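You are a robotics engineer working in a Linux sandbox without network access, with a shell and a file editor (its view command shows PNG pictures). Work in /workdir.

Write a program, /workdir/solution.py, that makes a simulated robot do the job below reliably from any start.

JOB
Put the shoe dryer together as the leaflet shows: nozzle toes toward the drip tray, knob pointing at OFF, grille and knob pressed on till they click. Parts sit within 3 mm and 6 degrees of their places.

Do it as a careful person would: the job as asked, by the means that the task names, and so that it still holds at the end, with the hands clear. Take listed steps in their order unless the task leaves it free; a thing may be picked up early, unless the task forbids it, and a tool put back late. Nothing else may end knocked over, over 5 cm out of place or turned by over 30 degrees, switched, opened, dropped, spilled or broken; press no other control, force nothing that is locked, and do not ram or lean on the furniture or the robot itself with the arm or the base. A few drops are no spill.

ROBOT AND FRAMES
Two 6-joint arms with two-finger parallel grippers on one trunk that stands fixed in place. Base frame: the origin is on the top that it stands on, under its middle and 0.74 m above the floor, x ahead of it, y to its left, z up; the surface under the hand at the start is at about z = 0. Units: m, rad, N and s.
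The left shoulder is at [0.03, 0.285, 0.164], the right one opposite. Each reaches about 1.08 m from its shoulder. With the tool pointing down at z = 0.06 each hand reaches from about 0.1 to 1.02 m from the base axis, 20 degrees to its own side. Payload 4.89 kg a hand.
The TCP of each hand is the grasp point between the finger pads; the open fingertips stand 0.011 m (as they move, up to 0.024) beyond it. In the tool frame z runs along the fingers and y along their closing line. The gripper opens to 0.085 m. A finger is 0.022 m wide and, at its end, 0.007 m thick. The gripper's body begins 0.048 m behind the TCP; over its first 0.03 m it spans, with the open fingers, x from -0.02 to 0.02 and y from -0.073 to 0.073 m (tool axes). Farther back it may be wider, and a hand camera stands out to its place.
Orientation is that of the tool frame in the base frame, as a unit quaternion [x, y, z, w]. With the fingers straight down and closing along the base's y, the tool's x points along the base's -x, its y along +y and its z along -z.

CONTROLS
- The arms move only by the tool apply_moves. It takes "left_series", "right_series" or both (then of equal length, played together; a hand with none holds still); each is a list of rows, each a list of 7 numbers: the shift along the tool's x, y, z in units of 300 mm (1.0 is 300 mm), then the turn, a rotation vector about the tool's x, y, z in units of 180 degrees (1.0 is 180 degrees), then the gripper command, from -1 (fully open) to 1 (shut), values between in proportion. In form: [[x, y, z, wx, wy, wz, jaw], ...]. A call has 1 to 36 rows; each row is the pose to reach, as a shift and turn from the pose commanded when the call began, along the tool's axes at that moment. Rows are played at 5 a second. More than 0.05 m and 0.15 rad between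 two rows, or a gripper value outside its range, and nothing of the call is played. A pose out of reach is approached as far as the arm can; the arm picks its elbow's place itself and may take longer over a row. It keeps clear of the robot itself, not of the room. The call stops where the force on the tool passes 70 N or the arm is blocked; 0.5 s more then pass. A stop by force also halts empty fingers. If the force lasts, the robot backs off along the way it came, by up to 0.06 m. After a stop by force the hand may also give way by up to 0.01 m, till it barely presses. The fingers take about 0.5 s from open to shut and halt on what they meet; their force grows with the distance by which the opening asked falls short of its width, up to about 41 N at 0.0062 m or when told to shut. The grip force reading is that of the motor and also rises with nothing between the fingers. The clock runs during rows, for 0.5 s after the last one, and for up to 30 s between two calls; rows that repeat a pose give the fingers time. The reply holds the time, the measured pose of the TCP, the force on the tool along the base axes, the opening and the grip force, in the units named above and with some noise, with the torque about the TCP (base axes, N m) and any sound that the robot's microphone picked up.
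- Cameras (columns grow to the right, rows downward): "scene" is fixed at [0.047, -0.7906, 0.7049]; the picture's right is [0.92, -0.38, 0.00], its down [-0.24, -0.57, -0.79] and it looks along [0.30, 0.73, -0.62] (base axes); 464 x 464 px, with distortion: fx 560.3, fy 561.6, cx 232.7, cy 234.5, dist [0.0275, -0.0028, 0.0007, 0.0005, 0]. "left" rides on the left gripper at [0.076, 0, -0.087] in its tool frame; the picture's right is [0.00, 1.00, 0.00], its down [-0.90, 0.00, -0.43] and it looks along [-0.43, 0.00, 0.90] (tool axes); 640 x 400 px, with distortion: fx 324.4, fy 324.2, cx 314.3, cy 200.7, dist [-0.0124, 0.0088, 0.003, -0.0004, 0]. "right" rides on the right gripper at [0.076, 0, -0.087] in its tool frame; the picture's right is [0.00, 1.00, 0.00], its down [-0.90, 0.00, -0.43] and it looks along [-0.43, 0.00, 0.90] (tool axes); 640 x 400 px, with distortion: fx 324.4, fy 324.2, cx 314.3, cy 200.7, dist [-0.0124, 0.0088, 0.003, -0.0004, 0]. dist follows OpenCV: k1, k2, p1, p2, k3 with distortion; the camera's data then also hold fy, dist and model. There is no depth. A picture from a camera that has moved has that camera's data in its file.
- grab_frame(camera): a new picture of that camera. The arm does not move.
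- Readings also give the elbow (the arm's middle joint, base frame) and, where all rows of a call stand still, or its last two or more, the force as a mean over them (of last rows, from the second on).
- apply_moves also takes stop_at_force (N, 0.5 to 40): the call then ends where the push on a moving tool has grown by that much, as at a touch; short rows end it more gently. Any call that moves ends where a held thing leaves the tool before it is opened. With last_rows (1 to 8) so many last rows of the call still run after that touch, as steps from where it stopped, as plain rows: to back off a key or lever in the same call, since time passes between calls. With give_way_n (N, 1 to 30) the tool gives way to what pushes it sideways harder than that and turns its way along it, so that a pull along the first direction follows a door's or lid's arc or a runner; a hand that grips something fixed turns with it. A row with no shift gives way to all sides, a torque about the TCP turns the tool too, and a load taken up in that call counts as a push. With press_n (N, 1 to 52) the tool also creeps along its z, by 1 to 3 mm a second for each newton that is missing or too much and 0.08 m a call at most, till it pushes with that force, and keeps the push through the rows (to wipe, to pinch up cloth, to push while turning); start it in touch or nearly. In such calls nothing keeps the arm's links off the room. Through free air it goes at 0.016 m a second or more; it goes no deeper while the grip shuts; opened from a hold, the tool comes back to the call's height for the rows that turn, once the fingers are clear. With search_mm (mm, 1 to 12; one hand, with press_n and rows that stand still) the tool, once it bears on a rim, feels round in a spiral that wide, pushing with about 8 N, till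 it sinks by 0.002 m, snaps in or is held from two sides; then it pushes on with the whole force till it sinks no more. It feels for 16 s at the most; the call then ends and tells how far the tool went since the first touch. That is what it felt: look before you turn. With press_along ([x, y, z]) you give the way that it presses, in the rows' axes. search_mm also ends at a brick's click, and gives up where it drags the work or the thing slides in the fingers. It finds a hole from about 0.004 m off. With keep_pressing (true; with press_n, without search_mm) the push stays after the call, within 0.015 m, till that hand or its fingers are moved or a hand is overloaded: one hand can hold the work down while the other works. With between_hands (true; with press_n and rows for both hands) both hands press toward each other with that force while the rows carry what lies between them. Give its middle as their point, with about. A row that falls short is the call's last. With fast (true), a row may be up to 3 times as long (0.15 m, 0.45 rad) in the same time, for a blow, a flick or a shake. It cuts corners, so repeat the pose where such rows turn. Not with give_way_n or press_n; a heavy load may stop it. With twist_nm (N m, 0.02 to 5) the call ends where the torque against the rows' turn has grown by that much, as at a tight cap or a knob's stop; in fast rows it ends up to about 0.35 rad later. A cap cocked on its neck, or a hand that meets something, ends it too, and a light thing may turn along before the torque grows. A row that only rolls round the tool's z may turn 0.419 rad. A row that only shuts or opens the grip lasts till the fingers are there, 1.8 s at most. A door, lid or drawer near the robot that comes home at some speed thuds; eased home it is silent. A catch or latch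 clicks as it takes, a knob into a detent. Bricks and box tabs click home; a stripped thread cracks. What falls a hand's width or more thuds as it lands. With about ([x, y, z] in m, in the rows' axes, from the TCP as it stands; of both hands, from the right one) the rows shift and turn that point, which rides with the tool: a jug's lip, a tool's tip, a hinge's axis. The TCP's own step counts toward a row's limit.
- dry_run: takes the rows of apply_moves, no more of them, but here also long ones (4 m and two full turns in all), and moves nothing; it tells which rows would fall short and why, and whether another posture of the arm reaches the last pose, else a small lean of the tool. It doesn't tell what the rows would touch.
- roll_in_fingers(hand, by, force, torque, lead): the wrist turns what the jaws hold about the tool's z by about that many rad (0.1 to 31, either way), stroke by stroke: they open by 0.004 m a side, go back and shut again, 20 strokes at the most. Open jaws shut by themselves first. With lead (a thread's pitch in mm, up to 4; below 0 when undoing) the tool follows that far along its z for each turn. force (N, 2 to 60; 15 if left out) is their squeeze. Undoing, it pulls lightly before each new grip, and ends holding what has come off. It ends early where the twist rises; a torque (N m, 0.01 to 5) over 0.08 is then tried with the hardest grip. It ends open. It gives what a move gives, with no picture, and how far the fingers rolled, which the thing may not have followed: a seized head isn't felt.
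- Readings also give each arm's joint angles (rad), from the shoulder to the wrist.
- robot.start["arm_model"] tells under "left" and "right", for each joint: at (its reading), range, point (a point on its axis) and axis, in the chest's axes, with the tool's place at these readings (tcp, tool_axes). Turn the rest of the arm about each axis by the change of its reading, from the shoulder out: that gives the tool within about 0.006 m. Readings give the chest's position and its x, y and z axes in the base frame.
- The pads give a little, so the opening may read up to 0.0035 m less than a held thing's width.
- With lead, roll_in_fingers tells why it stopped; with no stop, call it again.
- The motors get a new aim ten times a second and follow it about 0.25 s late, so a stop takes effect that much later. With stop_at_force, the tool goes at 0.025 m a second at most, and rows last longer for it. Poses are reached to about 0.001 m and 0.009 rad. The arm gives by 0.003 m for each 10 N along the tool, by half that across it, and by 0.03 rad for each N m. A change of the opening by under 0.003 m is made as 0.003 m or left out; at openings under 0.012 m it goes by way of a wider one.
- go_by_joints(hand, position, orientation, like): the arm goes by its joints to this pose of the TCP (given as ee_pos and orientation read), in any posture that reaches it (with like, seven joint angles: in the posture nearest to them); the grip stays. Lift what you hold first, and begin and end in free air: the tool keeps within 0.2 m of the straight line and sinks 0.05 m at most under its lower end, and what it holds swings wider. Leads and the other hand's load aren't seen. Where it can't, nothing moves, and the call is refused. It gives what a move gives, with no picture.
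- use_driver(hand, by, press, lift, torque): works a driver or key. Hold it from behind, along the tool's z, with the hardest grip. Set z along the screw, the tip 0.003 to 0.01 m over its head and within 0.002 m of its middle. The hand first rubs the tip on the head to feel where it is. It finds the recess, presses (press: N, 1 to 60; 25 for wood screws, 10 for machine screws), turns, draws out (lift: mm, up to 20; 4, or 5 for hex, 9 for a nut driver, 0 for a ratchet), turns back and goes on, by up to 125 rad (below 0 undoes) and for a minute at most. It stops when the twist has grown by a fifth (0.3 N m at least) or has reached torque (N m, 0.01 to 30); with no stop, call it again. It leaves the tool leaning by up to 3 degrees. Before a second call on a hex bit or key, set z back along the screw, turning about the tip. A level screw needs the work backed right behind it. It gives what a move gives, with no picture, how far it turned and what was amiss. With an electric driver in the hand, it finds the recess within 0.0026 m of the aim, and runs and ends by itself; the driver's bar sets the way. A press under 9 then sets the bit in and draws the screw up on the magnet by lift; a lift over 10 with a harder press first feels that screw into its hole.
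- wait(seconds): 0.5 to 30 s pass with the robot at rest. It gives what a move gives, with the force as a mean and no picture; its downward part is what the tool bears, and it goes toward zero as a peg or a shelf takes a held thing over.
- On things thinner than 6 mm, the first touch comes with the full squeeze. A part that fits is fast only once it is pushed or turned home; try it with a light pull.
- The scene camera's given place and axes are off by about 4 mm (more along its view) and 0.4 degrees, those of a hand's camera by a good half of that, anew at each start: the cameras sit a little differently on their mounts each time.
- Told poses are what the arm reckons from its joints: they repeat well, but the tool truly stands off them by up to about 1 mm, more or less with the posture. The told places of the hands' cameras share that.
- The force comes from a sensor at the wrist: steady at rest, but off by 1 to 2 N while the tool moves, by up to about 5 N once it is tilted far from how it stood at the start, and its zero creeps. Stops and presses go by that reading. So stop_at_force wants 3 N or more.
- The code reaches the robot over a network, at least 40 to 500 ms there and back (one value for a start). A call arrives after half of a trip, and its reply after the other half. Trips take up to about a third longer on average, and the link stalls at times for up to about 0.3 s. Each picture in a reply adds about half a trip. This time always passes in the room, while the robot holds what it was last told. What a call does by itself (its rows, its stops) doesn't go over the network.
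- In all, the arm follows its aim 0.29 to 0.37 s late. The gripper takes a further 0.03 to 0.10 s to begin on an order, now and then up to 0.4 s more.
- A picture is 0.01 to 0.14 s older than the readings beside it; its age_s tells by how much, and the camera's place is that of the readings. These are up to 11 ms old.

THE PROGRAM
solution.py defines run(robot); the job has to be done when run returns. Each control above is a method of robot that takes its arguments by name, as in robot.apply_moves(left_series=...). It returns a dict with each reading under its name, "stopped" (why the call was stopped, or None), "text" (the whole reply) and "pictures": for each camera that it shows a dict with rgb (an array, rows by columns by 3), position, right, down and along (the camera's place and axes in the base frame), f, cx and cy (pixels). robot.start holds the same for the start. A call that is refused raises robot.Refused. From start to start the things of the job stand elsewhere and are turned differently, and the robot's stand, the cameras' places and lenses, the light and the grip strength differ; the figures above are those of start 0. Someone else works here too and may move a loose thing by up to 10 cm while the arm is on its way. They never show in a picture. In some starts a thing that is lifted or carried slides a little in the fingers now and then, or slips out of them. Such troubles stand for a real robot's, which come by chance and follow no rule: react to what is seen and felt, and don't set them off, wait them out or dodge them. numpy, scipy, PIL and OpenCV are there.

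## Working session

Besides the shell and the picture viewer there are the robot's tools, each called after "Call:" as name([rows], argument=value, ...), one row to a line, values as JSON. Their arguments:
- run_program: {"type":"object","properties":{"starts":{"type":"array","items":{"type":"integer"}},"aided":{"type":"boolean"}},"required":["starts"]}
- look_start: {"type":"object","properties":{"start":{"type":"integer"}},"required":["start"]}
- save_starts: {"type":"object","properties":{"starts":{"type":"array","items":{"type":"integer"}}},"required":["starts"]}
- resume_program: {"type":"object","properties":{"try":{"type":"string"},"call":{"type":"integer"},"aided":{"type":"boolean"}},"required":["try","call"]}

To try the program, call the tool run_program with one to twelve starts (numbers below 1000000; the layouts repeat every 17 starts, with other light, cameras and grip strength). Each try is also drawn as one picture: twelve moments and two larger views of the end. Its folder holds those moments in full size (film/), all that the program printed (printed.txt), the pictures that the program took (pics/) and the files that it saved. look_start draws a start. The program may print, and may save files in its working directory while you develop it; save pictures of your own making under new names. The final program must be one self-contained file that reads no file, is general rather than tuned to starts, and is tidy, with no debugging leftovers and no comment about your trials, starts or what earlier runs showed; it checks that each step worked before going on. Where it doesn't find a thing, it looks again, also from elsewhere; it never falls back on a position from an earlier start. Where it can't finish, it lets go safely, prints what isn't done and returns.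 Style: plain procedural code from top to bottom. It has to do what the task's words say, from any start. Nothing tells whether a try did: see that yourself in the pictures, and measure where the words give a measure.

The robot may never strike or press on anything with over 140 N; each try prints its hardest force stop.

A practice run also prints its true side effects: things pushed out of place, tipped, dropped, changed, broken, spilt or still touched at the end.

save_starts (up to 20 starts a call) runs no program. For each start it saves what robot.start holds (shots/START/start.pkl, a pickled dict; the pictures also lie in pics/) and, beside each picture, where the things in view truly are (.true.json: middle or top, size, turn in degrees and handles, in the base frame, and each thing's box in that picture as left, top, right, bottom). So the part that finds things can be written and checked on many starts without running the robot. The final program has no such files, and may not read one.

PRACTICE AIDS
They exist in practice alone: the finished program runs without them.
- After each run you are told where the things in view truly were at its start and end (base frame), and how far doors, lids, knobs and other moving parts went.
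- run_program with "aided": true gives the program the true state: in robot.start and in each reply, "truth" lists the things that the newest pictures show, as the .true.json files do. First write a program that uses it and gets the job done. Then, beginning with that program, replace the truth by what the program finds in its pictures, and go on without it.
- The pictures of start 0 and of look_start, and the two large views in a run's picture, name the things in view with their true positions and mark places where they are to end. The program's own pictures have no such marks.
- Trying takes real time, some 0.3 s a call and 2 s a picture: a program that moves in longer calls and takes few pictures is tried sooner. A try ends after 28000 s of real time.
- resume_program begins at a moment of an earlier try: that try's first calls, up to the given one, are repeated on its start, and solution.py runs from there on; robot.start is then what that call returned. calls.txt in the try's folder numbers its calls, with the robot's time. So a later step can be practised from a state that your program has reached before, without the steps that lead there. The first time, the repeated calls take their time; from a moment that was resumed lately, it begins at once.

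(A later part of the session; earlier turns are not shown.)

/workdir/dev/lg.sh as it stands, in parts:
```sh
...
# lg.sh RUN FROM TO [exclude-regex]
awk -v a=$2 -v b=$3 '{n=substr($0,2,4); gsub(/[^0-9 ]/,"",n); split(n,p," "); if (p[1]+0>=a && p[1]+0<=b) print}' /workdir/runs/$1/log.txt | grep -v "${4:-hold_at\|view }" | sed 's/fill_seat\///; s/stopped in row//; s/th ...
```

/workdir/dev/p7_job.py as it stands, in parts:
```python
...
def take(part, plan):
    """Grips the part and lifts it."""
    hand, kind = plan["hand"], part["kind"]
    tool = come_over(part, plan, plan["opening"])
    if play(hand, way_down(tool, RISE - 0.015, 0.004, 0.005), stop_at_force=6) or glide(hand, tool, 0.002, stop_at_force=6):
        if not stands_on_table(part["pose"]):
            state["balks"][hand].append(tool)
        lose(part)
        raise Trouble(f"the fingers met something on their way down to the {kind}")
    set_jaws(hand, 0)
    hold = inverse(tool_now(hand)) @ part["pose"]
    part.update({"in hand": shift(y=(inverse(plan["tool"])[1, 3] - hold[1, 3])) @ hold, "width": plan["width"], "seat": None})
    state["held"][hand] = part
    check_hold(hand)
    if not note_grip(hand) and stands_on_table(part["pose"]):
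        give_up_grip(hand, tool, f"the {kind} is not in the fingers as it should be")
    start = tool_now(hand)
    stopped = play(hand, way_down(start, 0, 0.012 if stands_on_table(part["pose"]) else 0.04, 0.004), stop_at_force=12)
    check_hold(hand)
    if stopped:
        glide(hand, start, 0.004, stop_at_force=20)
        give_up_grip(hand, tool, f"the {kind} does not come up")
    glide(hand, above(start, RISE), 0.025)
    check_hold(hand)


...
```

```bash
cd /workdir; grep -v " go \(left\|right\) False\|look/go/follow\|  view " runs/026_start86/log.txt | awk '{n=substr($0,2,4); gsub(/[^0-9 ]/,"",n); split(n,p," "); if (p[1]+0>=330) print}' | sed 's/fill_seat\///; s/stopped in row//; s/the force on the tool changed by as.*//; s/(\(left\|right\) hand)://; s/stop_at_force/saf/; s/  */ /g; s/, /,/g' | cut -c1-170 | head -150; grep -n "def overlaps" -A22 dev/p4_find.py; grep -n "FIXTURES" dev/p*.py
```

```text
[330 573.3] r take/come_over/glide 2 [360.8,-342.1,176.9] F [-0.1,-0.2,0.2] T [0.03,-0.03,0.03] w 0.0651 
[331 578.3] r take 21 {'saf': 6} [361.3,-342.5,75.8] F [-0.1,-0.2,0.4] T [0.03,-0.02,0.03] w 0.0651 
[332 579.4] r take/glide 2 {'saf': 6} [360.7,-341.8,72.2] F [-0.1,-0.7,0.1] T [0.1,-0.02,0.02] w 0.0651 
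[333 580.7] r take/set_jaws 2 [360.8,-341.8,72.6] F [-0.09,-0.56,0.61] T [0.07,0.0,0.02] w 0.0411 
[334 580.7] grip [0.09,-0.03,-0.0] [0.0,-0.0,-0.01] sup 0.91 seen 0.43 [367.2,-333.0,-0.0] yaw -35.1 tilt 0.0 TRUE [367.0,-333.0,0.0] yaw -37.0 tilt 0
[335 582.2] r take 3 {'saf': 12} [360.7,-341.8,84.1] F [0.2,-0.4,-1.3] T [0.06,0.02,0.01] w 0.0411 
[336 584.2] r take/glide 6 [360.0,-342.2,193.0] F [0.1,0.1,-0.6] T [-0.02,0.01,0.0] w 0.0411 
[337 588.7] r go_over/go/follow 36 [426.2,-130.8,297.3] F [0.3,-0.4,0.0] T [0.05,0.03,0.0] w 0.0 STOP 20 the held thing left the tool; the commanded pose is now th HEARD 
[337 588.7] ! go the right arm was stopped on its way: 20 the held thing left the tool; the commanded pose is now the measured one
[337 588.7] ! fill_seat the right arm was stopped on its way: 20 the held thing left the tool; the commanded pose is now the measured one
[337 588.7] PRINT the right arm was stopped on its way: 20 the held thing left the tool; the commanded pose is now the measured one
[337 588.7] RECOVER
[337 588.7] LOSE nozzle [416.6,-135.7,224.7] yaw 115.8 tilt 0.3 sup 0.91 seen 0.43 None
[337 588.7] PRINT the nozzle is not in the fingers
[338 590.0] r recover/set_jaws 2 [426.5,-131.1,297.7] F [0.24,-0.31,-0.2] T [0.0,0.04,0.0] w 0.012 
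[339 591.6] r look_around/look/set_jaws 2 [426.5,-131.0,297.6] F [0.24,-0.2,-0.19] T [0.04,0.03,0.0] w 0.0852 
[345 602.9] at seat nozzle 10 False sup 0.00 seen 0.00 worth 0.00 [-120.0,0.0,210.0] yaw 0.0 tilt 0.0 TRUE [316.0,-77.0,210.0] yaw -89.0 tilt 0
[351 622.3] closely nozzle 3 [276.4,-227.0,18.4] yaw 116.9 tilt 88.0 up 0.03 worth 0.92 [ 257. -180. 20.] TRUE [246.0,-189.0,-3.0] yaw 129.0 tilt 88 cpu 6
[351 622.3] still missing []
[351 622.3] INSPECT
[357 639.5] body [0.44,-0.08,0.0] [-0.0,0.0,0.0] sup 0.94 seen 0.56 [312.7,43.4,-0.0] yaw -88.3 tilt 0.0 TRUE [313.0,44.0,0.0] yaw -88.0 tilt 0
[357 639.5] at seat filter 0 True sup 0.90 seen 0.57 worth 0.90 [-70.0,-0.5,21.9] yaw 0.7 tilt 0.1 TRUE [311.0,114.0,22.0] yaw -88.0 tilt 0
[357 639.5] at seat knob 2 True sup 0.95 seen 1.00 worth 0.95 [69.8,-10.0,59.8] yaw -0.1 tilt 0.0 TRUE [305.0,-27.0,60.0] yaw -88.0 tilt 0
[357 639.5] at seat grille 3 True sup 0.95 seen 1.00 worth 0.95 [-0.2,0.1,54.0] yaw 119.9 tilt 0.3 TRUE [313.0,44.0,54.0] yaw -89.0 tilt 0
[357 639.5] at seat tray 4 True sup 0.92 seen 0.58 worth 0.92 [-0.3,-88.6,14.0] yaw -179.9 tilt 0.2 TRUE [224.0,42.0,14.0] yaw -88.0 tilt 0
[357 639.5] at seat tube 8 True sup 0.78 seen 1.00 worth 0.78 [-120.0,0.2,134.8] yaw -0.1 tilt 0.1 TRUE [310.0,163.0,135.0] yaw 91.0 tilt 0
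[357 639.5] at seat nozzle 9 True sup 0.84 seen 1.00 worth 0.84 [120.3,-0.3,209.7] yaw -0.8 tilt 0.2 TRUE [316.0,-77.0,210.0] yaw -89.0 tilt 0
[357 639.5] SEAT 10 nozzle
[357 639.5] plan_help True cpu 0.5
[357 639.5] take nozzle [276.4,-227.0,18.4] yaw 116.9 tilt 88.0 right tilt -30 width 0.052 open 0.076 score 0.0170 goal [336.7,-255.1,2.5] yaw 180.0 tilt 8.0
[358 642.7] r take/come_over/set_jaws 2 [224.9,140.2,377.5] F [-0.44,-0.34,-0.14] T [0.04,-0.09,0.03] w 0.0759 
[359 647.5] r go_over/go/follow 19 [257.5,-205.2,152.1] F [-1.5,-0.7,-0.5] T [0.07,-0.22,0.14] w 0.0759 
[362 648.9] r take/come_over/glide 2 [258.9,-205.1,137.9] F [-1.0,-0.7,0.2] T [0.12,-0.12,0.14] w 0.0759 
[363 653.8] r take 21 {'saf': 6} [259.1,-205.0,36.6] F [-1.4,-0.5,0.2] T [0.1,-0.16,0.14] w 0.0759 
[364 655.0] r take/glide 2 {'saf': 6} [259.4,-204.8,32.4] F [-1.0,-1.0,-0.2] T [0.13,-0.15,0.13] w 0.0759 
[365 656.9] r take/set_jaws 2 [259.4,-204.7,32.7] F [-1.11,-0.6,0.39] T [0.14,-0.15,0.14] w 0.0525 
[366 656.9] grip [0.01,-0.14,-0.0] [-0.0,-0.0,-0.08] sup 0.74 seen 0.72 [276.6,-227.0,18.1] yaw 120.0 tilt 88.2 TRUE [245.0,-186.0,-3.0] yaw 117.0 tilt 88
[367 659.9] r take 10 {'saf': 12} [259.0,-205.1,72.7] F [-1.6,-1.0,-0.7] T [0.11,-0.24,0.15] w 0.0525 
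[368 661.6] r take/glide 5 [259.4,-204.9,152.7] F [-1.3,-0.2,-0.3] T [0.03,-0.18,0.09] w 0.0525 
[369 666.0] r go_over/go/follow 17 [346.7,-254.0,151.7] F [1.9,1.0,-0.4] T [-0.08,0.15,0.09] w 0.0525 
[371 667.2] r set_down/glide 2 [346.5,-255.4,138.7] F [2.0,1.0,-0.1] T [-0.06,0.14,0.09] w 0.0525 
[372 671.9] r set_down/glide 19 {'saf': 5} [346.3,-255.5,44.7] F [1.7,1.0,-0.1] T [-0.04,0.13,0.08] w 0.0525 
[373 674.5] r set_down/glide 23 {'saf': 3} [346.0,-255.7,32.9] F [1.6,1.0,0.4] T [-0.07,0.16,0.11] w 0.0525 STOP 10 
[374 675.8] r set_down/let_go/set_jaws 2 [346.0,-255.7,32.8] F [1.69,0.79,0.03] T [-0.03,0.12,0.07] w 0.0639 
[375 678.3] r set_down/let_go 9 [345.5,-255.2,152.7] F [1.4,0.7,0.0] T [-0.02,0.14,0.04] w 0.0639 
[376 679.6] r look_around/look/set_jaws 2 [345.6,-255.2,152.6] F [1.44,0.9,-0.13] T [-0.04,0.13,0.05] w 0.0852 
[381 686.6] l look_around/look/set_jaws 2 [593.6,285.6,437.9] F [0.44,-2.04,-0.65] T [0.29,0.04,0.15] w 0.0849 
[383 694.2] closely nozzle 3 [362.1,-278.9,17.6] yaw 132.2 tilt 87.7 up 0.04 worth 0.92 [ 342. -232. 19.] TRUE [331.0,-241.0,-3.0] yaw 130.0 tilt 88 cpu 4
[383 694.2] SEAT 10 nozzle
[383 694.2] plan_help True cpu 0.3
[383 694.2] take nozzle [362.1,-278.9,17.6] yaw 132.2 tilt 87.7 right tilt -15 width 0.052 open 0.076 score 0.0085 goal [341.8,-255.1,4.7] yaw 180.0 tilt 15.0
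[384 700.4] r take/come_over/set_jaws 2 [377.4,-255.8,189.0] F [0.8,0.44,-0.1] T [-0.06,0.1,0.03] w 0.0759 
[385 704.1] r go_over/go/follow 15 [346.4,-259.8,154.6] F [-0.3,-0.5,0.3] T [0.08,-0.05,0.04] w 0.0759 
[388 705.5] r take/come_over/glide 2 [347.7,-260.2,138.7] F [-0.4,-0.4,0.4] T [0.07,-0.05,0.04] w 0.0759 
[389 710.5] r take 21 {'saf': 6} [346.6,-259.7,38.1] F [0.1,-0.2,0.2] T [0.04,0.0,0.03] w 0.0759 
[390 711.8] r take/glide 3 {'saf': 6} [346.8,-259.9,33.7] F [-0.5,-0.7,0.1] T [0.12,-0.07,0.05] w 0.0759 
[391 713.7] r take/set_jaws 2 [347.1,-260.1,33.8] F [-0.71,-0.1,0.35] T [0.0,-0.1,0.05] w 0.0519 
[392 713.7] grip [-0.07,-0.02,-0.0] [-0.0,0.0,-0.01] sup 0.64 seen 0.73 [362.0,-278.9,17.6] yaw 145.0 tilt 87.6 TRUE [331.0,-241.0,-3.0] yaw 129.0 tilt 88
[393 716.7] r take 10 {'saf': 12} [347.1,-259.6,73.6] F [-0.5,-0.1,-0.7] T [0.01,-0.09,0.06] w 0.0519 
[394 718.4] r take/glide 5 [346.6,-260.2,154.3] F [-0.3,-0.5,-0.9] T [0.05,-0.07,0.03] w 0.0519 
[395 722.4] r go_over/go/follow 16 [351.0,-254.8,152.4] F [1.8,1.1,-0.8] T [-0.06,0.16,0.11] w 0.0519 
[397 723.6] r set_down/glide 2 [349.8,-255.1,137.1] F [1.5,0.8,-0.8] T [-0.02,0.16,0.08] w 0.0519 
[398 728.1] r set_down/glide 19 {'saf': 5} [350.9,-254.5,44.1] F [1.8,0.9,-0.3] T [-0.03,0.11,0.1] w 0.0519 
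[399 730.8] r set_down/glide 23 {'saf': 3} [350.6,-255.1,33.3] F [1.8,1.1,0.7] T [-0.05,0.2,0.12] w 0.0519 STOP 10 
[400 732.1] r set_down/let_go/set_jaws 2 [350.6,-255.1,33.3] F [1.77,1.1,-0.06] T [-0.01,0.13,0.09] w 0.0639 
[401 734.6] r set_down/let_go 9 [350.5,-255.2,152.7] F [2.1,1.2,-0.4] T [-0.06,0.21,0.12] w 0.0639 
[402 735.9] r look_around/look/set_jaws 2 [350.5,-255.2,152.6] F [1.94,1.28,-0.44] T [-0.04,0.18,0.1] w 0.0852 
[408 749.3] closely nozzle 3 [267.6,-266.1,55.4] yaw 10.1 tilt 43.5 up -0.72 worth 0.87 [ 260. -223. 30.] TRUE [258.0,-209.0,-35.0] yaw 10.0 tilt 136 cpu 4
[408 749.3] SEAT 10 nozzle
[408 749.3] plan_help True cpu 0.7
[408 749.3] take nozzle [267.6,-266.1,55.4] yaw 10.1 tilt 43.5 right tilt -45 width 0.052 open 0.076 score -0.0001 goal [378.9,-226.9,18.6] yaw 0.0 tilt 88.3
[409 755.5] r take/come_over/set_jaws 2 [386.8,-242.9,189.3] F [0.83,0.29,-0.13] T [-0.02,0.13,0.05] w 0.0759 
[410 757.6] r go_over/go/follow 7 [285.3,-277.4,161.6] F [2.8,1.4,-0.5] T [-0.04,0.24,0.29] w 0.0759 
[413 759.0] r take/come_over/glide 2 [285.2,-279.2,146.3] F [2.4,1.1,0.3] T [-0.05,0.13,0.24] w 0.0759 
[414 764.0] r take 21 {'saf': 6} [283.7,-265.0,57.6] F [2.5,1.6,-0.2] T [-0.06,0.17,0.29] w 0.0759 
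[415 765.1] r take/glide 2 {'saf': 6} [282.6,-263.5,55.8] F [2.6,1.4,-0.3] T [-0.04,0.2,0.27] w 0.0759 
[416 767.0] r take/set_jaws 2 [282.6,-263.4,56.2] F [2.5,1.46,0.67] T [0.13,0.26,0.25] w 0.0519 
[417 767.0] grip [0.08,-0.02,0.0] [0.0,-0.0,0.01] sup 0.65 seen 0.82 [267.8,-265.4,55.5] yaw 10.6 tilt 43.4 TRUE [257.0,-208.0,-35.0] yaw 10.0 tilt 137
[418 770.0] r take 10 {'saf': 12} [285.5,-278.3,81.5] F [2.4,1.3,-0.6] T [-0.06,0.17,0.23] w 0.0519 
[419 771.7] r take/glide 5 [285.2,-277.8,162.1] F [2.3,1.5,-1.4] T [-0.03,0.26,0.27] w 0.0519 
[420 777.1] r go_over/go/follow 23 [380.5,-227.6,153.6] F [1.5,0.9,-0.5] T [-0.06,0.12,0.07] w 0.0519 
[422 778.3] r set_down/glide 2 [380.0,-226.4,138.4] F [1.4,1.0,-0.5] T [-0.07,0.13,0.1] w 0.0519 
[423 782.8] r set_down/glide 19 {'saf': 5} [380.5,-226.6,45.7] F [1.8,0.6,-0.3] T [-0.03,0.15,0.07] w 0.0519 
[424 785.4] r set_down/glide 23 {'saf': 3} [380.4,-226.4,34.2] F [1.6,0.8,1.0] T [-0.03,0.07,0.08] w 0.0519 STOP 10 
[425 786.7] r set_down/let_go/set_jaws 2 [380.5,-226.4,34.1] F [1.53,0.96,0.38] T [-0.03,0.18,0.08] w 0.0639 
[426 789.2] r set_down/let_go 9 [380.1,-227.6,154.3] F [1.4,1.3,-0.4] T [-0.09,0.19,0.1] w 0.0639 
[427 790.5] r look_around/look/set_jaws 2 [380.1,-227.6,154.2] F [1.74,1.17,-0.42] T [-0.08,0.25,0.1] w 0.0852 
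[433 803.4] closely nozzle 3 [378.3,-226.6,18.0] yaw -9.6 tilt 88.0 up 0.04 worth 0.91 [ 329. -241. 20.] TRUE [329.0,-227.0,-3.0] yaw 0.0 tilt 88 cpu 4
[433 803.4] SEAT 10 nozzle
[433 803.4] plan_help True cpu 0.2
[433 803.4] take nozzle [378.3,-226.6,18.0] yaw -9.6 tilt 88.0 right tilt -15 width 0.052 open 0.076 score 0.0083 goal [341.8,-226.9,4.7] yaw 0.0 tilt 15.0
[434 809.0] r take/come_over/set_jaws 2 [343.5,-205.4,162.2] F [0.34,-0.07,0.28] T [0.02,0.02,0.01] w 0.0759 
[435 814.8] r go_over/go/follow 25 [353.8,-227.1,154.7] F [-0.6,-0.4,0.0] T [0.06,-0.1,0.07] w 0.0759 
[438 816.2] r take/come_over/glide 2 [354.8,-227.1,138.6] F [-0.3,0.0,0.2] T [0.0,-0.05,0.04] w 0.0759 
[439 821.1] r take 21 {'saf': 6} [354.0,-226.5,38.0] F [-0.3,-0.4,-0.2] T [0.07,-0.07,0.05] w 0.0759 
[440 822.5] r take/glide 3 {'saf': 6} [354.0,-227.6,33.4] F [-0.1,-0.3,0.0] T [0.05,-0.03,0.07] w 0.0759 
[441 824.4] r take/set_jaws 2 [354.0,-227.6,33.4] F [-0.09,-0.04,0.28] T [0.0,-0.01,0.04] w 0.0519 
[442 824.4] grip [0.08,-0.01,-0.0] [0.0,0.0,0.01] sup 0.70 seen 0.72 [378.3,-227.4,17.7] yaw -14.1 tilt 87.9 TRUE [327.0,-228.0,-3.0] yaw 10.0 tilt 88
[443 827.4] r take 10 {'saf': 12} [354.2,-228.0,74.3] F [-0.1,-0.4,-1.1] T [0.06,-0.06,0.03] w 0.0519 
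[444 829.1] r take/glide 5 [354.1,-228.0,152.7] F [-0.1,-0.4,-1.0] T [0.06,-0.06,0.03] w 0.0519 
[445 832.6] r go_over/go/follow 14 [349.7,-227.0,152.9] F [1.8,1.4,-0.8] T [-0.05,0.19,0.16] w 0.0519 
[447 833.9] r set_down/glide 2 [349.8,-226.9,137.6] F [1.7,1.9,-0.6] T [-0.09,0.15,0.2] w 0.0519 
[448 838.4] r set_down/glide 19 {'saf': 5} [349.8,-226.2,44.5] F [1.6,1.4,-0.4] T [-0.04,0.13,0.14] w 0.0519 
[449 841.1] r set_down/glide 23 {'saf': 3} [349.4,-226.4,32.5] F [2.4,1.2,0.5] T [-0.02,0.2,0.14] w 0.0519 STOP 11 
[450 842.4] r set_down/let_go/set_jaws 2 [349.5,-226.4,32.4] F [2.16,1.19,0.0] T [-0.03,0.14,0.11] w 0.0639 
[451 845.0] r set_down/let_go 9 [349.0,-226.7,152.3] F [2.1,1.5,-0.4] T [-0.06,0.22,0.15] w 0.0645 
[452 846.3] r look_around/look/set_jaws 2 [349.1,-226.7,152.2] F [2.15,1.14,-0.45] T [-0.04,0.27,0.11] w 0.0852 
[458 859.7] closely nozzle 3 [361.7,-256.7,24.7] yaw -1.7 tilt 72.7 up 0.30 worth 0.97 [ 360. -308. 26.] TRUE [360.0,-294.0,-27.0] yaw -2.0 tilt 72 cpu 4
[458 859.7] SEAT 10 nozzle
[458 859.7] plan_help True cpu 0.4
[458 859.7] take nozzle [361.7,-256.7,24.7] yaw -1.7 tilt 72.7 right tilt -30 width 0.041 open 0.065 score 0.0233 goal [380.0,-301.0,3.6] yaw -90.0 tilt 8.0
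[459 866.0] r take/come_over/set_jaws 2 [385.8,-245.7,189.5] F [1.0,0.19,-0.23] T [-0.03,0.16,0.05] w 0.0651 
[460 873.1] r go_over/go/follow 32 [358.1,-324.6,159.7] F [1.2,0.4,-0.1] T [-0.04,0.12,0.11] w 0.0651 
[463 874.6] r take/come_over/glide 2 [359.1,-325.8,145.7] F [1.3,0.5,0.1] T [-0.07,0.14,0.13] w 0.0651 
[464 879.5] r take 21 {'saf': 6} [360.1,-325.5,43.6] F [1.2,0.5,-0.1] T [-0.05,0.11,0.12] w 0.0651 
[465 880.6] r take/glide 2 {'saf': 6} [359.9,-325.8,40.3] F [1.2,0.4,-0.1] T [-0.04,0.13,0.11] w 0.0651 
[466 882.6] r take/set_jaws 2 [359.9,-325.8,40.5] F [1.3,0.36,0.1] T [-0.07,0.13,0.12] w 0.0411 
[467 882.6] grip [-0.2,0.06,-0.0] [0.0,0.0,0.02] sup 0.91 seen 0.72 [362.4,-257.0,24.9] yaw -1.8 tilt 72.9 TRUE [360.0,-294.0,-27.0] yaw -1.0 tilt 72
[468 885.5] r take 10 {'saf': 12} [358.7,-325.5,80.5] F [0.9,0.3,-1.1] T [0.02,0.09,0.08] w 0.0411 
[469 887.2] r take/glide 5 [359.3,-325.6,160.2] F [1.2,0.6,-1.2] T [-0.02,0.12,0.09] w 0.0411 
[470 891.0] r go_over/go/follow 16 [365.6,-300.7,193.1] F [1.7,0.6,0.0] T [-0.05,0.22,0.03] w 0.0 STOP 16 the held thing left the tool; the commanded pose is now th HEARD
[470 891.0] ! go the right arm was stopped on its way: 16 the held thing left the tool; the commanded pose is now the measured one
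[470 891.0] ! fill_seat the right arm was stopped on its way: 16 the held thing left the tool; the commanded pose is now the measured one
[470 891.0] PRINT the right arm was stopped on its way: 16 the held thing left the tool; the commanded pose is now the measured one
[470 891.0] RECOVER
[470 891.0] LOSE nozzle [380.8,-301.2,124.1] yaw -90.1 tilt 8.0 sup 0.91 seen 0.72 None
[470 891.0] PRINT the nozzle is not in the fingers
[471 892.3] r recover/set_jaws 2 [365.6,-300.7,193.1] F [1.54,0.57,-0.05] T [-0.03,0.23,0.03] w 0.012 
[472 893.9] r look_around/look/set_jaws 2 [365.6,-300.7,193.1] F [1.54,0.56,-0.02] T [-0.05,0.16,0.03] w 0.0852 
[478 904.9] at seat nozzle 10 False sup 0.00 seen 0.00 worth 0.00 [-120.0,0.0,210.0] yaw -0.0 tilt 0.0 TRUE [316.0,-77.0,210.0] yaw -89.0 tilt 0
[484 928.1] closely nozzle 3 [272.4,-173.3,35.1] yaw 65.0 tilt 65.9 up -0.41 worth 0.86 [ 227. -152. 28.] TRUE [214.0,-146.0,-28.0] yaw 65.0 tilt 114 cpu 5
[484 928.1] still missing []
[484 928.1] SEAT 10 nozzle
[484 928.1] plan_help True cpu 0.3
[484 928.1] take nozzle [272.4,-173.3,35.1] yaw 65.0 tilt 65.9 right tilt -30 width 0.039 open 0.063 score -0.0095 goal [330.9,-241.0,6.7] yaw 90.0 tilt 15.0
[485 935.0] r take/come_over/set_jaws 2 [191.5,-167.2,172.2] F [0.62,-0.16,-0.06] T [0.0,0.12,0.03] w 0.0633 
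[486 937.5] r go_over/go/follow 9 [228.6,-153.1,155.4] F [-0.9,-0.4,-0.3] T [0.04,-0.18,0.09] w 0.0633 
[489 939.0] r take/come_over/glide 2 [228.1,-152.6,141.1] F [-0.9,-0.7,-0.1] T [0.09,-0.14,0.12] w 0.0633 
[490 943.9] r take 21 {'saf': 6} [228.9,-152.6,40.0] F [-0.7,-0.5,-0.6] T [0.05,-0.14,0.1] w 0.0633 
[491 945.0] r take/glide 2 {'saf': 6} [228.1,-153.4,37.0] F [-1.0,-0.8,-0.1] T [0.12,-0.16,0.14] w 0.0633 
[492 946.6] r take/set_jaws 2 [228.0,-153.3,37.1] F [-0.81,-0.54,0.18] T [0.13,-0.16,0.12] w 0.0393 
[493 946.6] grip [-0.27,0.05,-0.0] [-0.01,0.0,-0.05] sup 0.84 seen 0.81 [271.7,-174.3,35.4] yaw 64.2 tilt 66.5 TRUE [213.0,-147.0,-29.0] yaw 65.0 tilt 114
[494 949.5] r take 10 {'saf': 12} [228.2,-153.1,76.9] F [-0.8,-0.3,-1.0] T [0.03,-0.17,0.08] w 0.0393 
[495 951.2] r take/glide 5 [228.1,-152.8,156.8] F [-1.1,-0.6,-0.8] T [0.08,-0.19,0.09] w 0.0393 
[496 958.5] r go_over/go/follow 31 [340.1,-240.6,174.2] F [1.8,1.6,-0.6] T [-0.02,0.12,0.19] w 0.0393 
[498 959.7] r set_down/glide 2 [339.4,-242.1,159.4] F [1.8,1.7,-0.7] T [-0.02,0.11,0.22] w 0.0393 
[499 961.6] r set_down/glide 19 {'saf': 5} [339.6,-241.1,126.6] F [2.3,1.2,-0.4] T [0.01,0.16,0.15] w 0.0 STOP 7 the held thing left the tool; the commanded pose is now t
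[499 961.6] LOSE nozzle [330.6,-240.9,79.0] yaw 90.3 tilt 14.8 sup 0.84 seen 0.81 None
[499 961.6] ! fill_seat the nozzle is not in the fingers
[499 961.6] PRINT the nozzle is not in the fingers
131:def overlaps(thing, things, depth=0.001):
132-    """Whether the thing's core lies in another thing or in the robot; the body's bay and the tray are hollow."""
133-    core = np.concatenate([0.6 * corners[::2] + 0.4 * corners.mean(0) for corners in MODELS[thing["kind"]]["rings"]])
134-    core = np.r_[carry(thing["pose"], core), [middle(thing)]]
135-    gaps = [block_distance(fixture, core).min() + 0.008 for fixture in FIXTURES]
136-    for other in things:
137-        if other["kind"] == "body":
138-            gaps += [block_distance(piece, core).min() + depth for piece in blocks_of(other, 0)]
139-        elif other["kind"] != "tray" or KINDS[thing["kind"]][0] == "blue":
140-            gaps.append(model_distance(other["kind"], other["pose"], core).min() + depth)
141-    return min(gaps) < 0
142-
143-
144-def best_fit(views, kind, pose, others, thorough):
145-    """The best of several fits that start at and around the pose."""
146-    best = fit_thing(views, kind, pose, others)
147-    if thorough or 0.2 < best["worth"] < 0.7:
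148-        steps = (0, -0.014, 0.014) if thorough else (0,)
149-        yaws = ((0, -0.45, 0.45, -0.9, 0.9) if thorough else (0, -0.45, 0.45)) if KINDS[kind][1] or not is_upright(pose) else (0,)
150-        starts = [nudged(pose, np.array([x, y, 0, 0, 0, yaw])) for x in steps for y in steps for yaw in yaws]
151-        best = max([best] + [fit_thing(views, kind, start, others, (16, 10, 6, 3)) for start in starts], key=lambda fit: fit["worth"])
152-    if 0.2 < best["worth"] < 0.85:
153-        starts = [shift(x, y) @ best["pose"] for x, y in ((0.006, 0), (-0.006, 0), (0, 0.006), (0, -0.006))]
dev/p1_arm.py:192:FIXTURES = [block(shift(), 0.052, 0.052, 0, 0.09, 0.052, 0.008),
dev/p1_arm.py:195:FIXTURES += [block(shift(0.06, y), radius, radius, 0, top, radius, 0.014)
dev/p1_arm.py:234:    for index, obstacle in enumerate(FIXTURES + obstacles):
dev/p4_find.py:135:    gaps = [block_distance(fixture, core).min() + 0.008 for fixture in FIXTURES]
dev/p5_plan.py:227:    room = np.min([block_distance(piece, spots + [0, 0, z]) for piece in FIXTURES + obstacles(part) for z in (0.005, 0.06)], 0)
dev/p5_plan.py:279:    return (np.array(gaps + [block_distance(piece, points) for piece in FIXTURES + obstacles(part)]) - balls[:, 3]).min(2)
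```

```bash
cd /workdir; grep -v " go \(left\|right\) False\|look/go/follow\|  view " runs/026_start86/log.txt | awk '{n=substr($0,2,4); gsub(/[^0-9 ]/,"",n); split(n,p," "); if (p[1]+0>=499) print}' | sed 's/fill_seat\///; s/stopped in row//; s/the force on the tool changed by as.*//; s/(\(left\|right\) hand)://; s/stop_at_force/saf/; s/  */ /g; s/, /,/g' | grep -v "set_jaws\|glide" | cut -c1-150 | head -70; sed -n 185,245p dev/p1_arm.py; sed -n 252,275p dev/p5_plan.py
```

```text
[499 961.6] LOSE nozzle [330.6,-240.9,79.0] yaw 90.3 tilt 14.8 sup 0.84 seen 0.81 None
[499 961.6] ! fill_seat the nozzle is not in the fingers
[499 961.6] PRINT the nozzle is not in the fingers
[499 961.6] RECOVER
[501 964.4] r recover/rise_clear 2 {'saf': 12} [340.1,-241.0,146.3] F [2.0,1.3,-1.0] T [-0.01,0.23,0.13] w 0.012 
[508 978.1] at seat nozzle 10 False sup 0.00 seen 0.00 worth 0.00 [-120.0,0.0,210.0] yaw -0.0 tilt 0.0 TRUE [316.0,-77.0,210.0] yaw -89.0 tilt 0
[508 978.1] roughly nozzle 3 [180.7,-311.6,55.2] yaw 105.5 tilt 44.1 cpu 3
[512 999.0] closely nozzle 3 [180.3,-311.0,54.6] yaw 105.7 tilt 44.3 up -0.72 worth 0.97 [ 138. -323. 29.] TRUE [126.0,-327.0,-35.0] yaw 106.0 tilt 13
[512 999.0] roughly nozzle 5 [180.1,-311.2,54.3] yaw 105.7 tilt 45.3 cpu 6
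[516 1020.7] closely nozzle 3 [180.1,-311.3,54.3] yaw 106.0 tilt 45.5 up -0.70 worth 0.94 [ 137. -323. 30.] TRUE [126.0,-327.0,-35.0] yaw 106.0 tilt 1
[540 1062.4] at seat nozzle 10 False sup 0.26 seen 0.36 worth 0.00 [-119.7,0.2,210.0] yaw 0.0 tilt 0.3 TRUE [316.0,-77.0,210.0] yaw -89.0 tilt 0
[540 1062.4] roughly nozzle 18 [179.9,-311.4,53.3] yaw 105.9 tilt 46.4 cpu 17
[547 1109.9] closely nozzle 3 [180.3,-311.0,54.3] yaw 105.5 tilt 43.9 up -0.72 worth 0.95 [ 138. -323. 29.] TRUE [126.0,-327.0,-35.0] yaw 106.0 tilt 1
[547 1109.9] roughly nozzle 21 [177.3,-312.0,56.2] yaw 105.7 tilt 41.2 cpu 33
[549 1142.0] closely nozzle 3 [180.2,-311.2,54.1] yaw 105.4 tilt 43.9 up -0.72 worth 0.95 [ 138. -323. 29.] TRUE [126.0,-327.0,-35.0] yaw 106.0 tilt 1
[573 1191.0] at seat nozzle 10 False sup 0.13 seen 1.00 worth 0.00 [-119.7,0.2,209.9] yaw -0.0 tilt 0.3 TRUE [316.0,-77.0,210.0] yaw -89.0 tilt 0
[573 1191.0] roughly nozzle 33 [180.1,-311.4,54.0] yaw 105.7 tilt 44.8 cpu 23
[580 1240.1] closely nozzle 3 [180.2,-311.2,53.7] yaw 105.4 tilt 44.2 up -0.72 worth 0.93 [ 138. -323. 28.] TRUE [126.0,-327.0,-35.0] yaw 106.0 tilt 1
[580 1240.1] roughly nozzle 36 [180.1,-311.3,53.9] yaw 105.6 tilt 44.5 cpu 29
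[587 1292.2] closely nozzle 3 [180.4,-311.0,54.3] yaw 105.7 tilt 43.9 up -0.72 worth 0.94 [ 138. -323. 29.] TRUE [126.0,-327.0,-35.0] yaw 106.0 tilt 1
[587 1292.2] still missing ['nozzle']
[587 1292.2] SEAT 10 nozzle
[587 1292.2] ! fill_seat no nozzle is within reach
[587 1292.2] PRINT no nozzle is within reach
[587 1292.2] RECOVER
[611 1333.3] at seat nozzle 10 False sup 0.26 seen 0.35 worth 0.00 [-119.5,0.2,210.1] yaw 0.6 tilt 0.2 TRUE [316.0,-77.0,210.0] yaw -89.0 tilt 0
[615 1350.4] closely nozzle 3 [180.0,-311.3,53.8] yaw 106.3 tilt 45.1 up -0.71 worth 0.90 [ 137. -323. 29.] TRUE [126.0,-327.0,-35.0] yaw 106.0 tilt 1
[615 1350.4] roughly nozzle 13 [94.5,-333.9,33.8] yaw -75.5 tilt 71.7 cpu 15
[622 1392.2] closely nozzle 3 [180.3,-311.3,53.8] yaw 105.5 tilt 44.2 up -0.72 worth 0.93 [ 138. -323. 28.] TRUE [126.0,-327.0,-35.0] yaw 106.0 tilt 1
[622 1392.2] roughly nozzle 16 [180.2,-311.3,53.7] yaw 105.6 tilt 44.3 cpu 13
[623 1415.6] ! go the right arm fell short of its aim
[623 1415.6] ! find_lost the right arm fell short of its aim
[623 1415.6] ! recover the right arm fell short of its aim
[623 1415.6] PRINT the right arm fell short of its aim
[623 1415.6] RECOVER
[624 1417.1] r recover/rise_clear 2 {'saf': 12} [177.0,-322.6,216.2] F [0.9,0.7,-1.0] T [-0.06,0.18,0.02] w 0.0852 
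[648 1452.0] at seat nozzle 10 False sup 0.22 seen 0.35 worth 0.00 [-119.7,0.2,210.0] yaw 0.3 tilt 0.1 TRUE [316.0,-77.0,210.0] yaw -89.0 tilt 0
[654 1474.4] closely nozzle 3 [180.4,-311.4,54.0] yaw 105.8 tilt 44.5 up -0.71 worth 0.90 [ 138. -323. 29.] TRUE [126.0,-327.0,-35.0] yaw 106.0 tilt 1
[654 1474.4] roughly nozzle 14 [180.4,-311.5,53.7] yaw 105.9 tilt 44.5 cpu 11
[655 1496.5] ! go the right arm fell short of its aim
[655 1496.5] ! find_lost the right arm fell short of its aim
[655 1496.5] ! recover the right arm fell short of its aim
[655 1496.5] PRINT the right arm fell short of its aim
[655 1496.5] RECOVER
[656 1498.1] r recover/rise_clear 2 {'saf': 12} [176.9,-324.1,220.6] F [1.1,0.1,-0.6] T [-0.01,0.18,0.01] w 0.0852 
[680 1533.1] at seat nozzle 10 False sup 0.21 seen 0.36 worth 0.00 [-119.7,0.0,210.1] yaw 0.2 tilt 0.1 TRUE [316.0,-77.0,210.0] yaw -89.0 tilt 0
[686 1554.9] closely nozzle 3 [180.5,-311.3,54.6] yaw 105.8 tilt 44.0 up -0.72 worth 0.89 [ 138. -323. 29.] TRUE [126.0,-327.0,-35.0] yaw 106.0 tilt 1
[686 1554.9] roughly nozzle 14 [180.6,-311.4,54.4] yaw 105.7 tilt 43.9 cpu 11
[688 1572.7] closely nozzle 3 [180.4,-311.0,55.0] yaw 105.6 tilt 43.9 up -0.72 worth 0.94 [ 138. -323. 29.] TRUE [126.0,-327.0,-35.0] yaw 106.0 tilt 1
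[688 1572.7] roughly nozzle 15 [180.5,-311.4,54.5] yaw 105.8 tilt 44.1 cpu 15
[695 1616.1] closely nozzle 3 [180.1,-311.2,54.2] yaw 105.9 tilt 44.7 up -0.71 worth 0.91 [ 137. -323. 29.] TRUE [126.0,-327.0,-35.0] yaw 106.0 tilt 1
[719 1665.1] at seat nozzle 10 False sup 0.12 seen 1.00 worth 0.00 [-119.6,0.1,210.1] yaw 0.1 tilt 0.1 TRUE [316.0,-77.0,210.0] yaw -89.0 tilt 0
[719 1665.1] roughly nozzle 29 [180.4,-311.3,54.3] yaw 105.8 tilt 44.1 cpu 19
[723 1704.0] closely nozzle 3 [180.0,-311.3,54.0] yaw 105.6 tilt 45.9 up -0.70 worth 0.93 [ 137. -324. 30.] TRUE [126.0,-327.0,-35.0] yaw 106.0 tilt 1
[723 1704.0] roughly nozzle 31 [93.9,-335.7,31.7] yaw -74.6 tilt 70.9 cpu 38
[730 1757.0] closely nozzle 3 [180.1,-311.2,53.8] yaw 106.0 tilt 44.4 up -0.72 worth 0.94 [ 137. -323. 29.] TRUE [126.0,-327.0,-35.0] yaw 106.0 tilt 1
[730 1757.0] still missing ['nozzle']
[730 1757.0] SEAT 10 nozzle
[730 1757.0] ! fill_seat no nozzle is within reach
[730 1757.0] PRINT no nozzle is within reach
[730 1757.0] RECOVER
[754 1799.5] at seat nozzle 10 False sup 0.25 seen 0.37 worth 0.00 [-119.8,0.0,209.9] yaw 0.2 tilt 0.4 TRUE [316.0,-77.0,210.0] yaw -89.0 tilt 0
[760 1821.2] closely nozzle 3 [180.7,-310.8,54.5] yaw 106.4 tilt 43.1 up -0.73 worth 0.88 [ 139. -323. 28.] TRUE [126.0,-327.0,-35.0] yaw 106.0 tilt 1
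[760 1821.2] roughly nozzle 14 [180.5,-311.0,54.2] yaw 106.4 tilt 43.6 cpu 15
[764 1863.5] closely nozzle 3 [180.1,-311.2,54.3] yaw 106.0 tilt 45.8 up -0.70 worth 0.94 [ 137. -323. 30.] TRUE [126.0,-327.0,-35.0] yaw 106.0 tilt 1
[764 1863.5] roughly nozzle 16 [180.1,-311.2,54.2] yaw 105.9 tilt 45.2 cpu 16
[771 1907.2] closely nozzle 3 [180.4,-311.2,54.0] yaw 105.5 tilt 44.2 up -0.72 worth 0.94 [ 138. -323. 29.] TRUE [126.0,-327.0,-35.0] yaw 106.0 tilt 1
[795 1955.8] at seat nozzle 10 False sup 0.12 seen 1.00 worth 0.00 [-119.8,0.2,210.0] yaw -0.1 tilt 0.0 TRUE [316.0,-77.0,210.0] yaw -89.0 tilt 0
[795 1955.8] roughly nozzle 30 [180.3,-311.3,54.0] yaw 105.6 tilt 44.7 cpu 27
[802 2004.9] closely nozzle 3 [180.3,-311.3,54.0] yaw 105.6 tilt 44.3 up -0.72 worth 0.95 [ 138. -323. 29.] TRUE [126.0,-327.0,-35.0] yaw 106.0 tilt 1
# ---------------------------------------------------------------- keeping clear

def block(pose, half_x, half_y, low, high, rounding=0.0, berth=0.0):
    """An obstacle: a prism with rounded corners, and the extra berth that it is given."""
    return pose @ shift(z=(low + high) / 2), np.array([half_x, half_y, (high - low) / 2]), rounding, berth


FIXTURES = [block(shift(), 0.052, 0.052, 0, 0.09, 0.052, 0.008),
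            block(shift(-0.02), 0.095, 0.026, 0.085, 0.12, 0.01, 0.008),
            block(shift(z=0.1) @ turn("y", -15), 0.026, 0.026, 0, 1.0, 0.026, 0.02)]
FIXTURES += [block(shift(0.06, y), radius, radius, 0, top, radius, 0.014)
             for y in (0.42, -0.42) for radius, top in ((0.076, 0.05), (0.064, 0.228))]
OWN_FOOT = {"left": (3, 4), "right": (5, 6)}


def block_distance(obstacle, points):
    pose, half, rounding, berth = obstacle
    over = np.abs((points - pose[:3, 3]) @ pose[:3, :3]) - half
    flat = over[..., :2] + rounding
    flat = np.linalg.norm(np.maximum(flat, 0), axis=-1) + np.minimum(flat.max(-1), 0) - rounding
    high = over[..., 2]
    return np.hypot(np.maximum(flat, 0), np.maximum(high, 0)) + np.minimum(np.maximum(flat, high), 0) - berth


def ball_distance(points, radii, balls):
    """For each row of points, the least gap between their balls and the given ones."""
    square = (points ** 2).sum(-1)[..., None] + (balls[..., None, :, :3] ** 2).sum(-1)
    square = square - 2 * points @ np.swapaxes(balls[..., :3], -1, -2)
    return (np.sqrt(np.maximum(square, 0)) - radii[:, None] - balls[..., None, :, 3]).min((-1, -2))


def clearance(hand, joints, obstacles, opening, load=None, other_arm=None):
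    """For each row of joint angles, the least room that the arm, the hand and its load have to spare."""
    joints = np.atleast_2d(joints)
    room = np.full(len(joints), -1.0)
    valid = ~np.isnan(joints).any(1)
    if not valid.any():
        return room
    tools, links = arm_shape(hand, joints[valid])
    grip = hand_balls(opening)
    grip[:, 3] += np.where(grip[:, 3] > 0.012, 0.003, 0.0)
    bare = len(LINK_RADII) + len(grip)
    if load is not None:
        grip = np.r_[grip, load]
    points = np.concatenate([links, grip[:, :3] @ np.swapaxes(tools[:, :3, :3], 1, 2) + tools[:, None, :3, 3]], 1)
    radii = np.r_[LINK_RADII + 0.006, grip[:, 3]]
    gaps = np.minimum(state["far wall"] - points[..., 0], state["left wall"] - points[..., 1]) - 0.004
    gaps = np.minimum(gaps, points[..., 1] + 0.95)
    gaps[:, :bare] = np.minimum(gaps[:, :bare], points[:, :bare, 2] + 0.002)
    for index, obstacle in enumerate(FIXTURES + obstacles):
        pose, half = obstacle[:2]
        near = ((points - pose[:3, 3]) ** 2).sum(-1) < (np.linalg.norm(half) + radii + 0.06) ** 2
        near[:, :WRIST_BALLS.start if index in OWN_FOOT[hand] else 4] = False
        if near.any():
            gaps[near] = np.minimum(gaps[near], block_distance(obstacle, points[near]))
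    gaps -= radii
    least = gaps.min(1)
    own = np.concatenate([links, np.broadcast_to(LINK_RADII[:, None], links.shape[:2] + (1,))], 2)
    coarse = np.flatnonzero((radii > 0.005) | (np.arange(len(radii)) >= bare))
    for first, balls in ((WRIST_BALLS.start, SHOULDER_BALLS), (WRIST_BALLS.stop, FOREARM_BALLS)):
        outer = coarse[coarse >= first]

def stand_ups(part, grip):
    """The rests in which this grip can leave the part upright, or leaning so that it falls upright."""
    back = -unit(grip["tool"][:2, 2])
    leans = [np.radians(lean) for lean in (0, 8, 15, 20, 30, 45, 60) if lean <= LEANS[part["kind"]]]
    if part["pose"][2, 2] > 0.5 or abs(grip["tool"][2, 1]) > 0.1:
        leans = leans[:1]
    return [rest for lean in leans for rest in new_rests(part, grip, [(*back * np.sin(lean), np.cos(lean))])]


def landed(kind, pose):
    """Where a part comes to rest that is let go on the table at this pose."""
    if pose[2, 2] < np.cos(np.radians(LEANS[kind] + 1)):
        return pose
    corners = carry(pose, MODELS[kind]["corners"])
    pivot = shift(*corners[corners[:, 2] < corners[:, 2].min() + 0.0005].mean(0))
    fall = nudged(np.eye(4), np.r_[0, 0, 0, Rotation.align_vectors([UP], [pose[:3, 2]])[0].as_rotvec()])
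    pose = pivot @ fall @ inverse(pivot) @ pose
    return shift(z=-pose[2, 3]) @ pose


def gaps_around(part, poses):
    """The gaps that the part would leave at the poses (columns) to the table's edges and to each obstacle (rows)."""
    balls = part_balls(part["kind"], np.eye(4))
```

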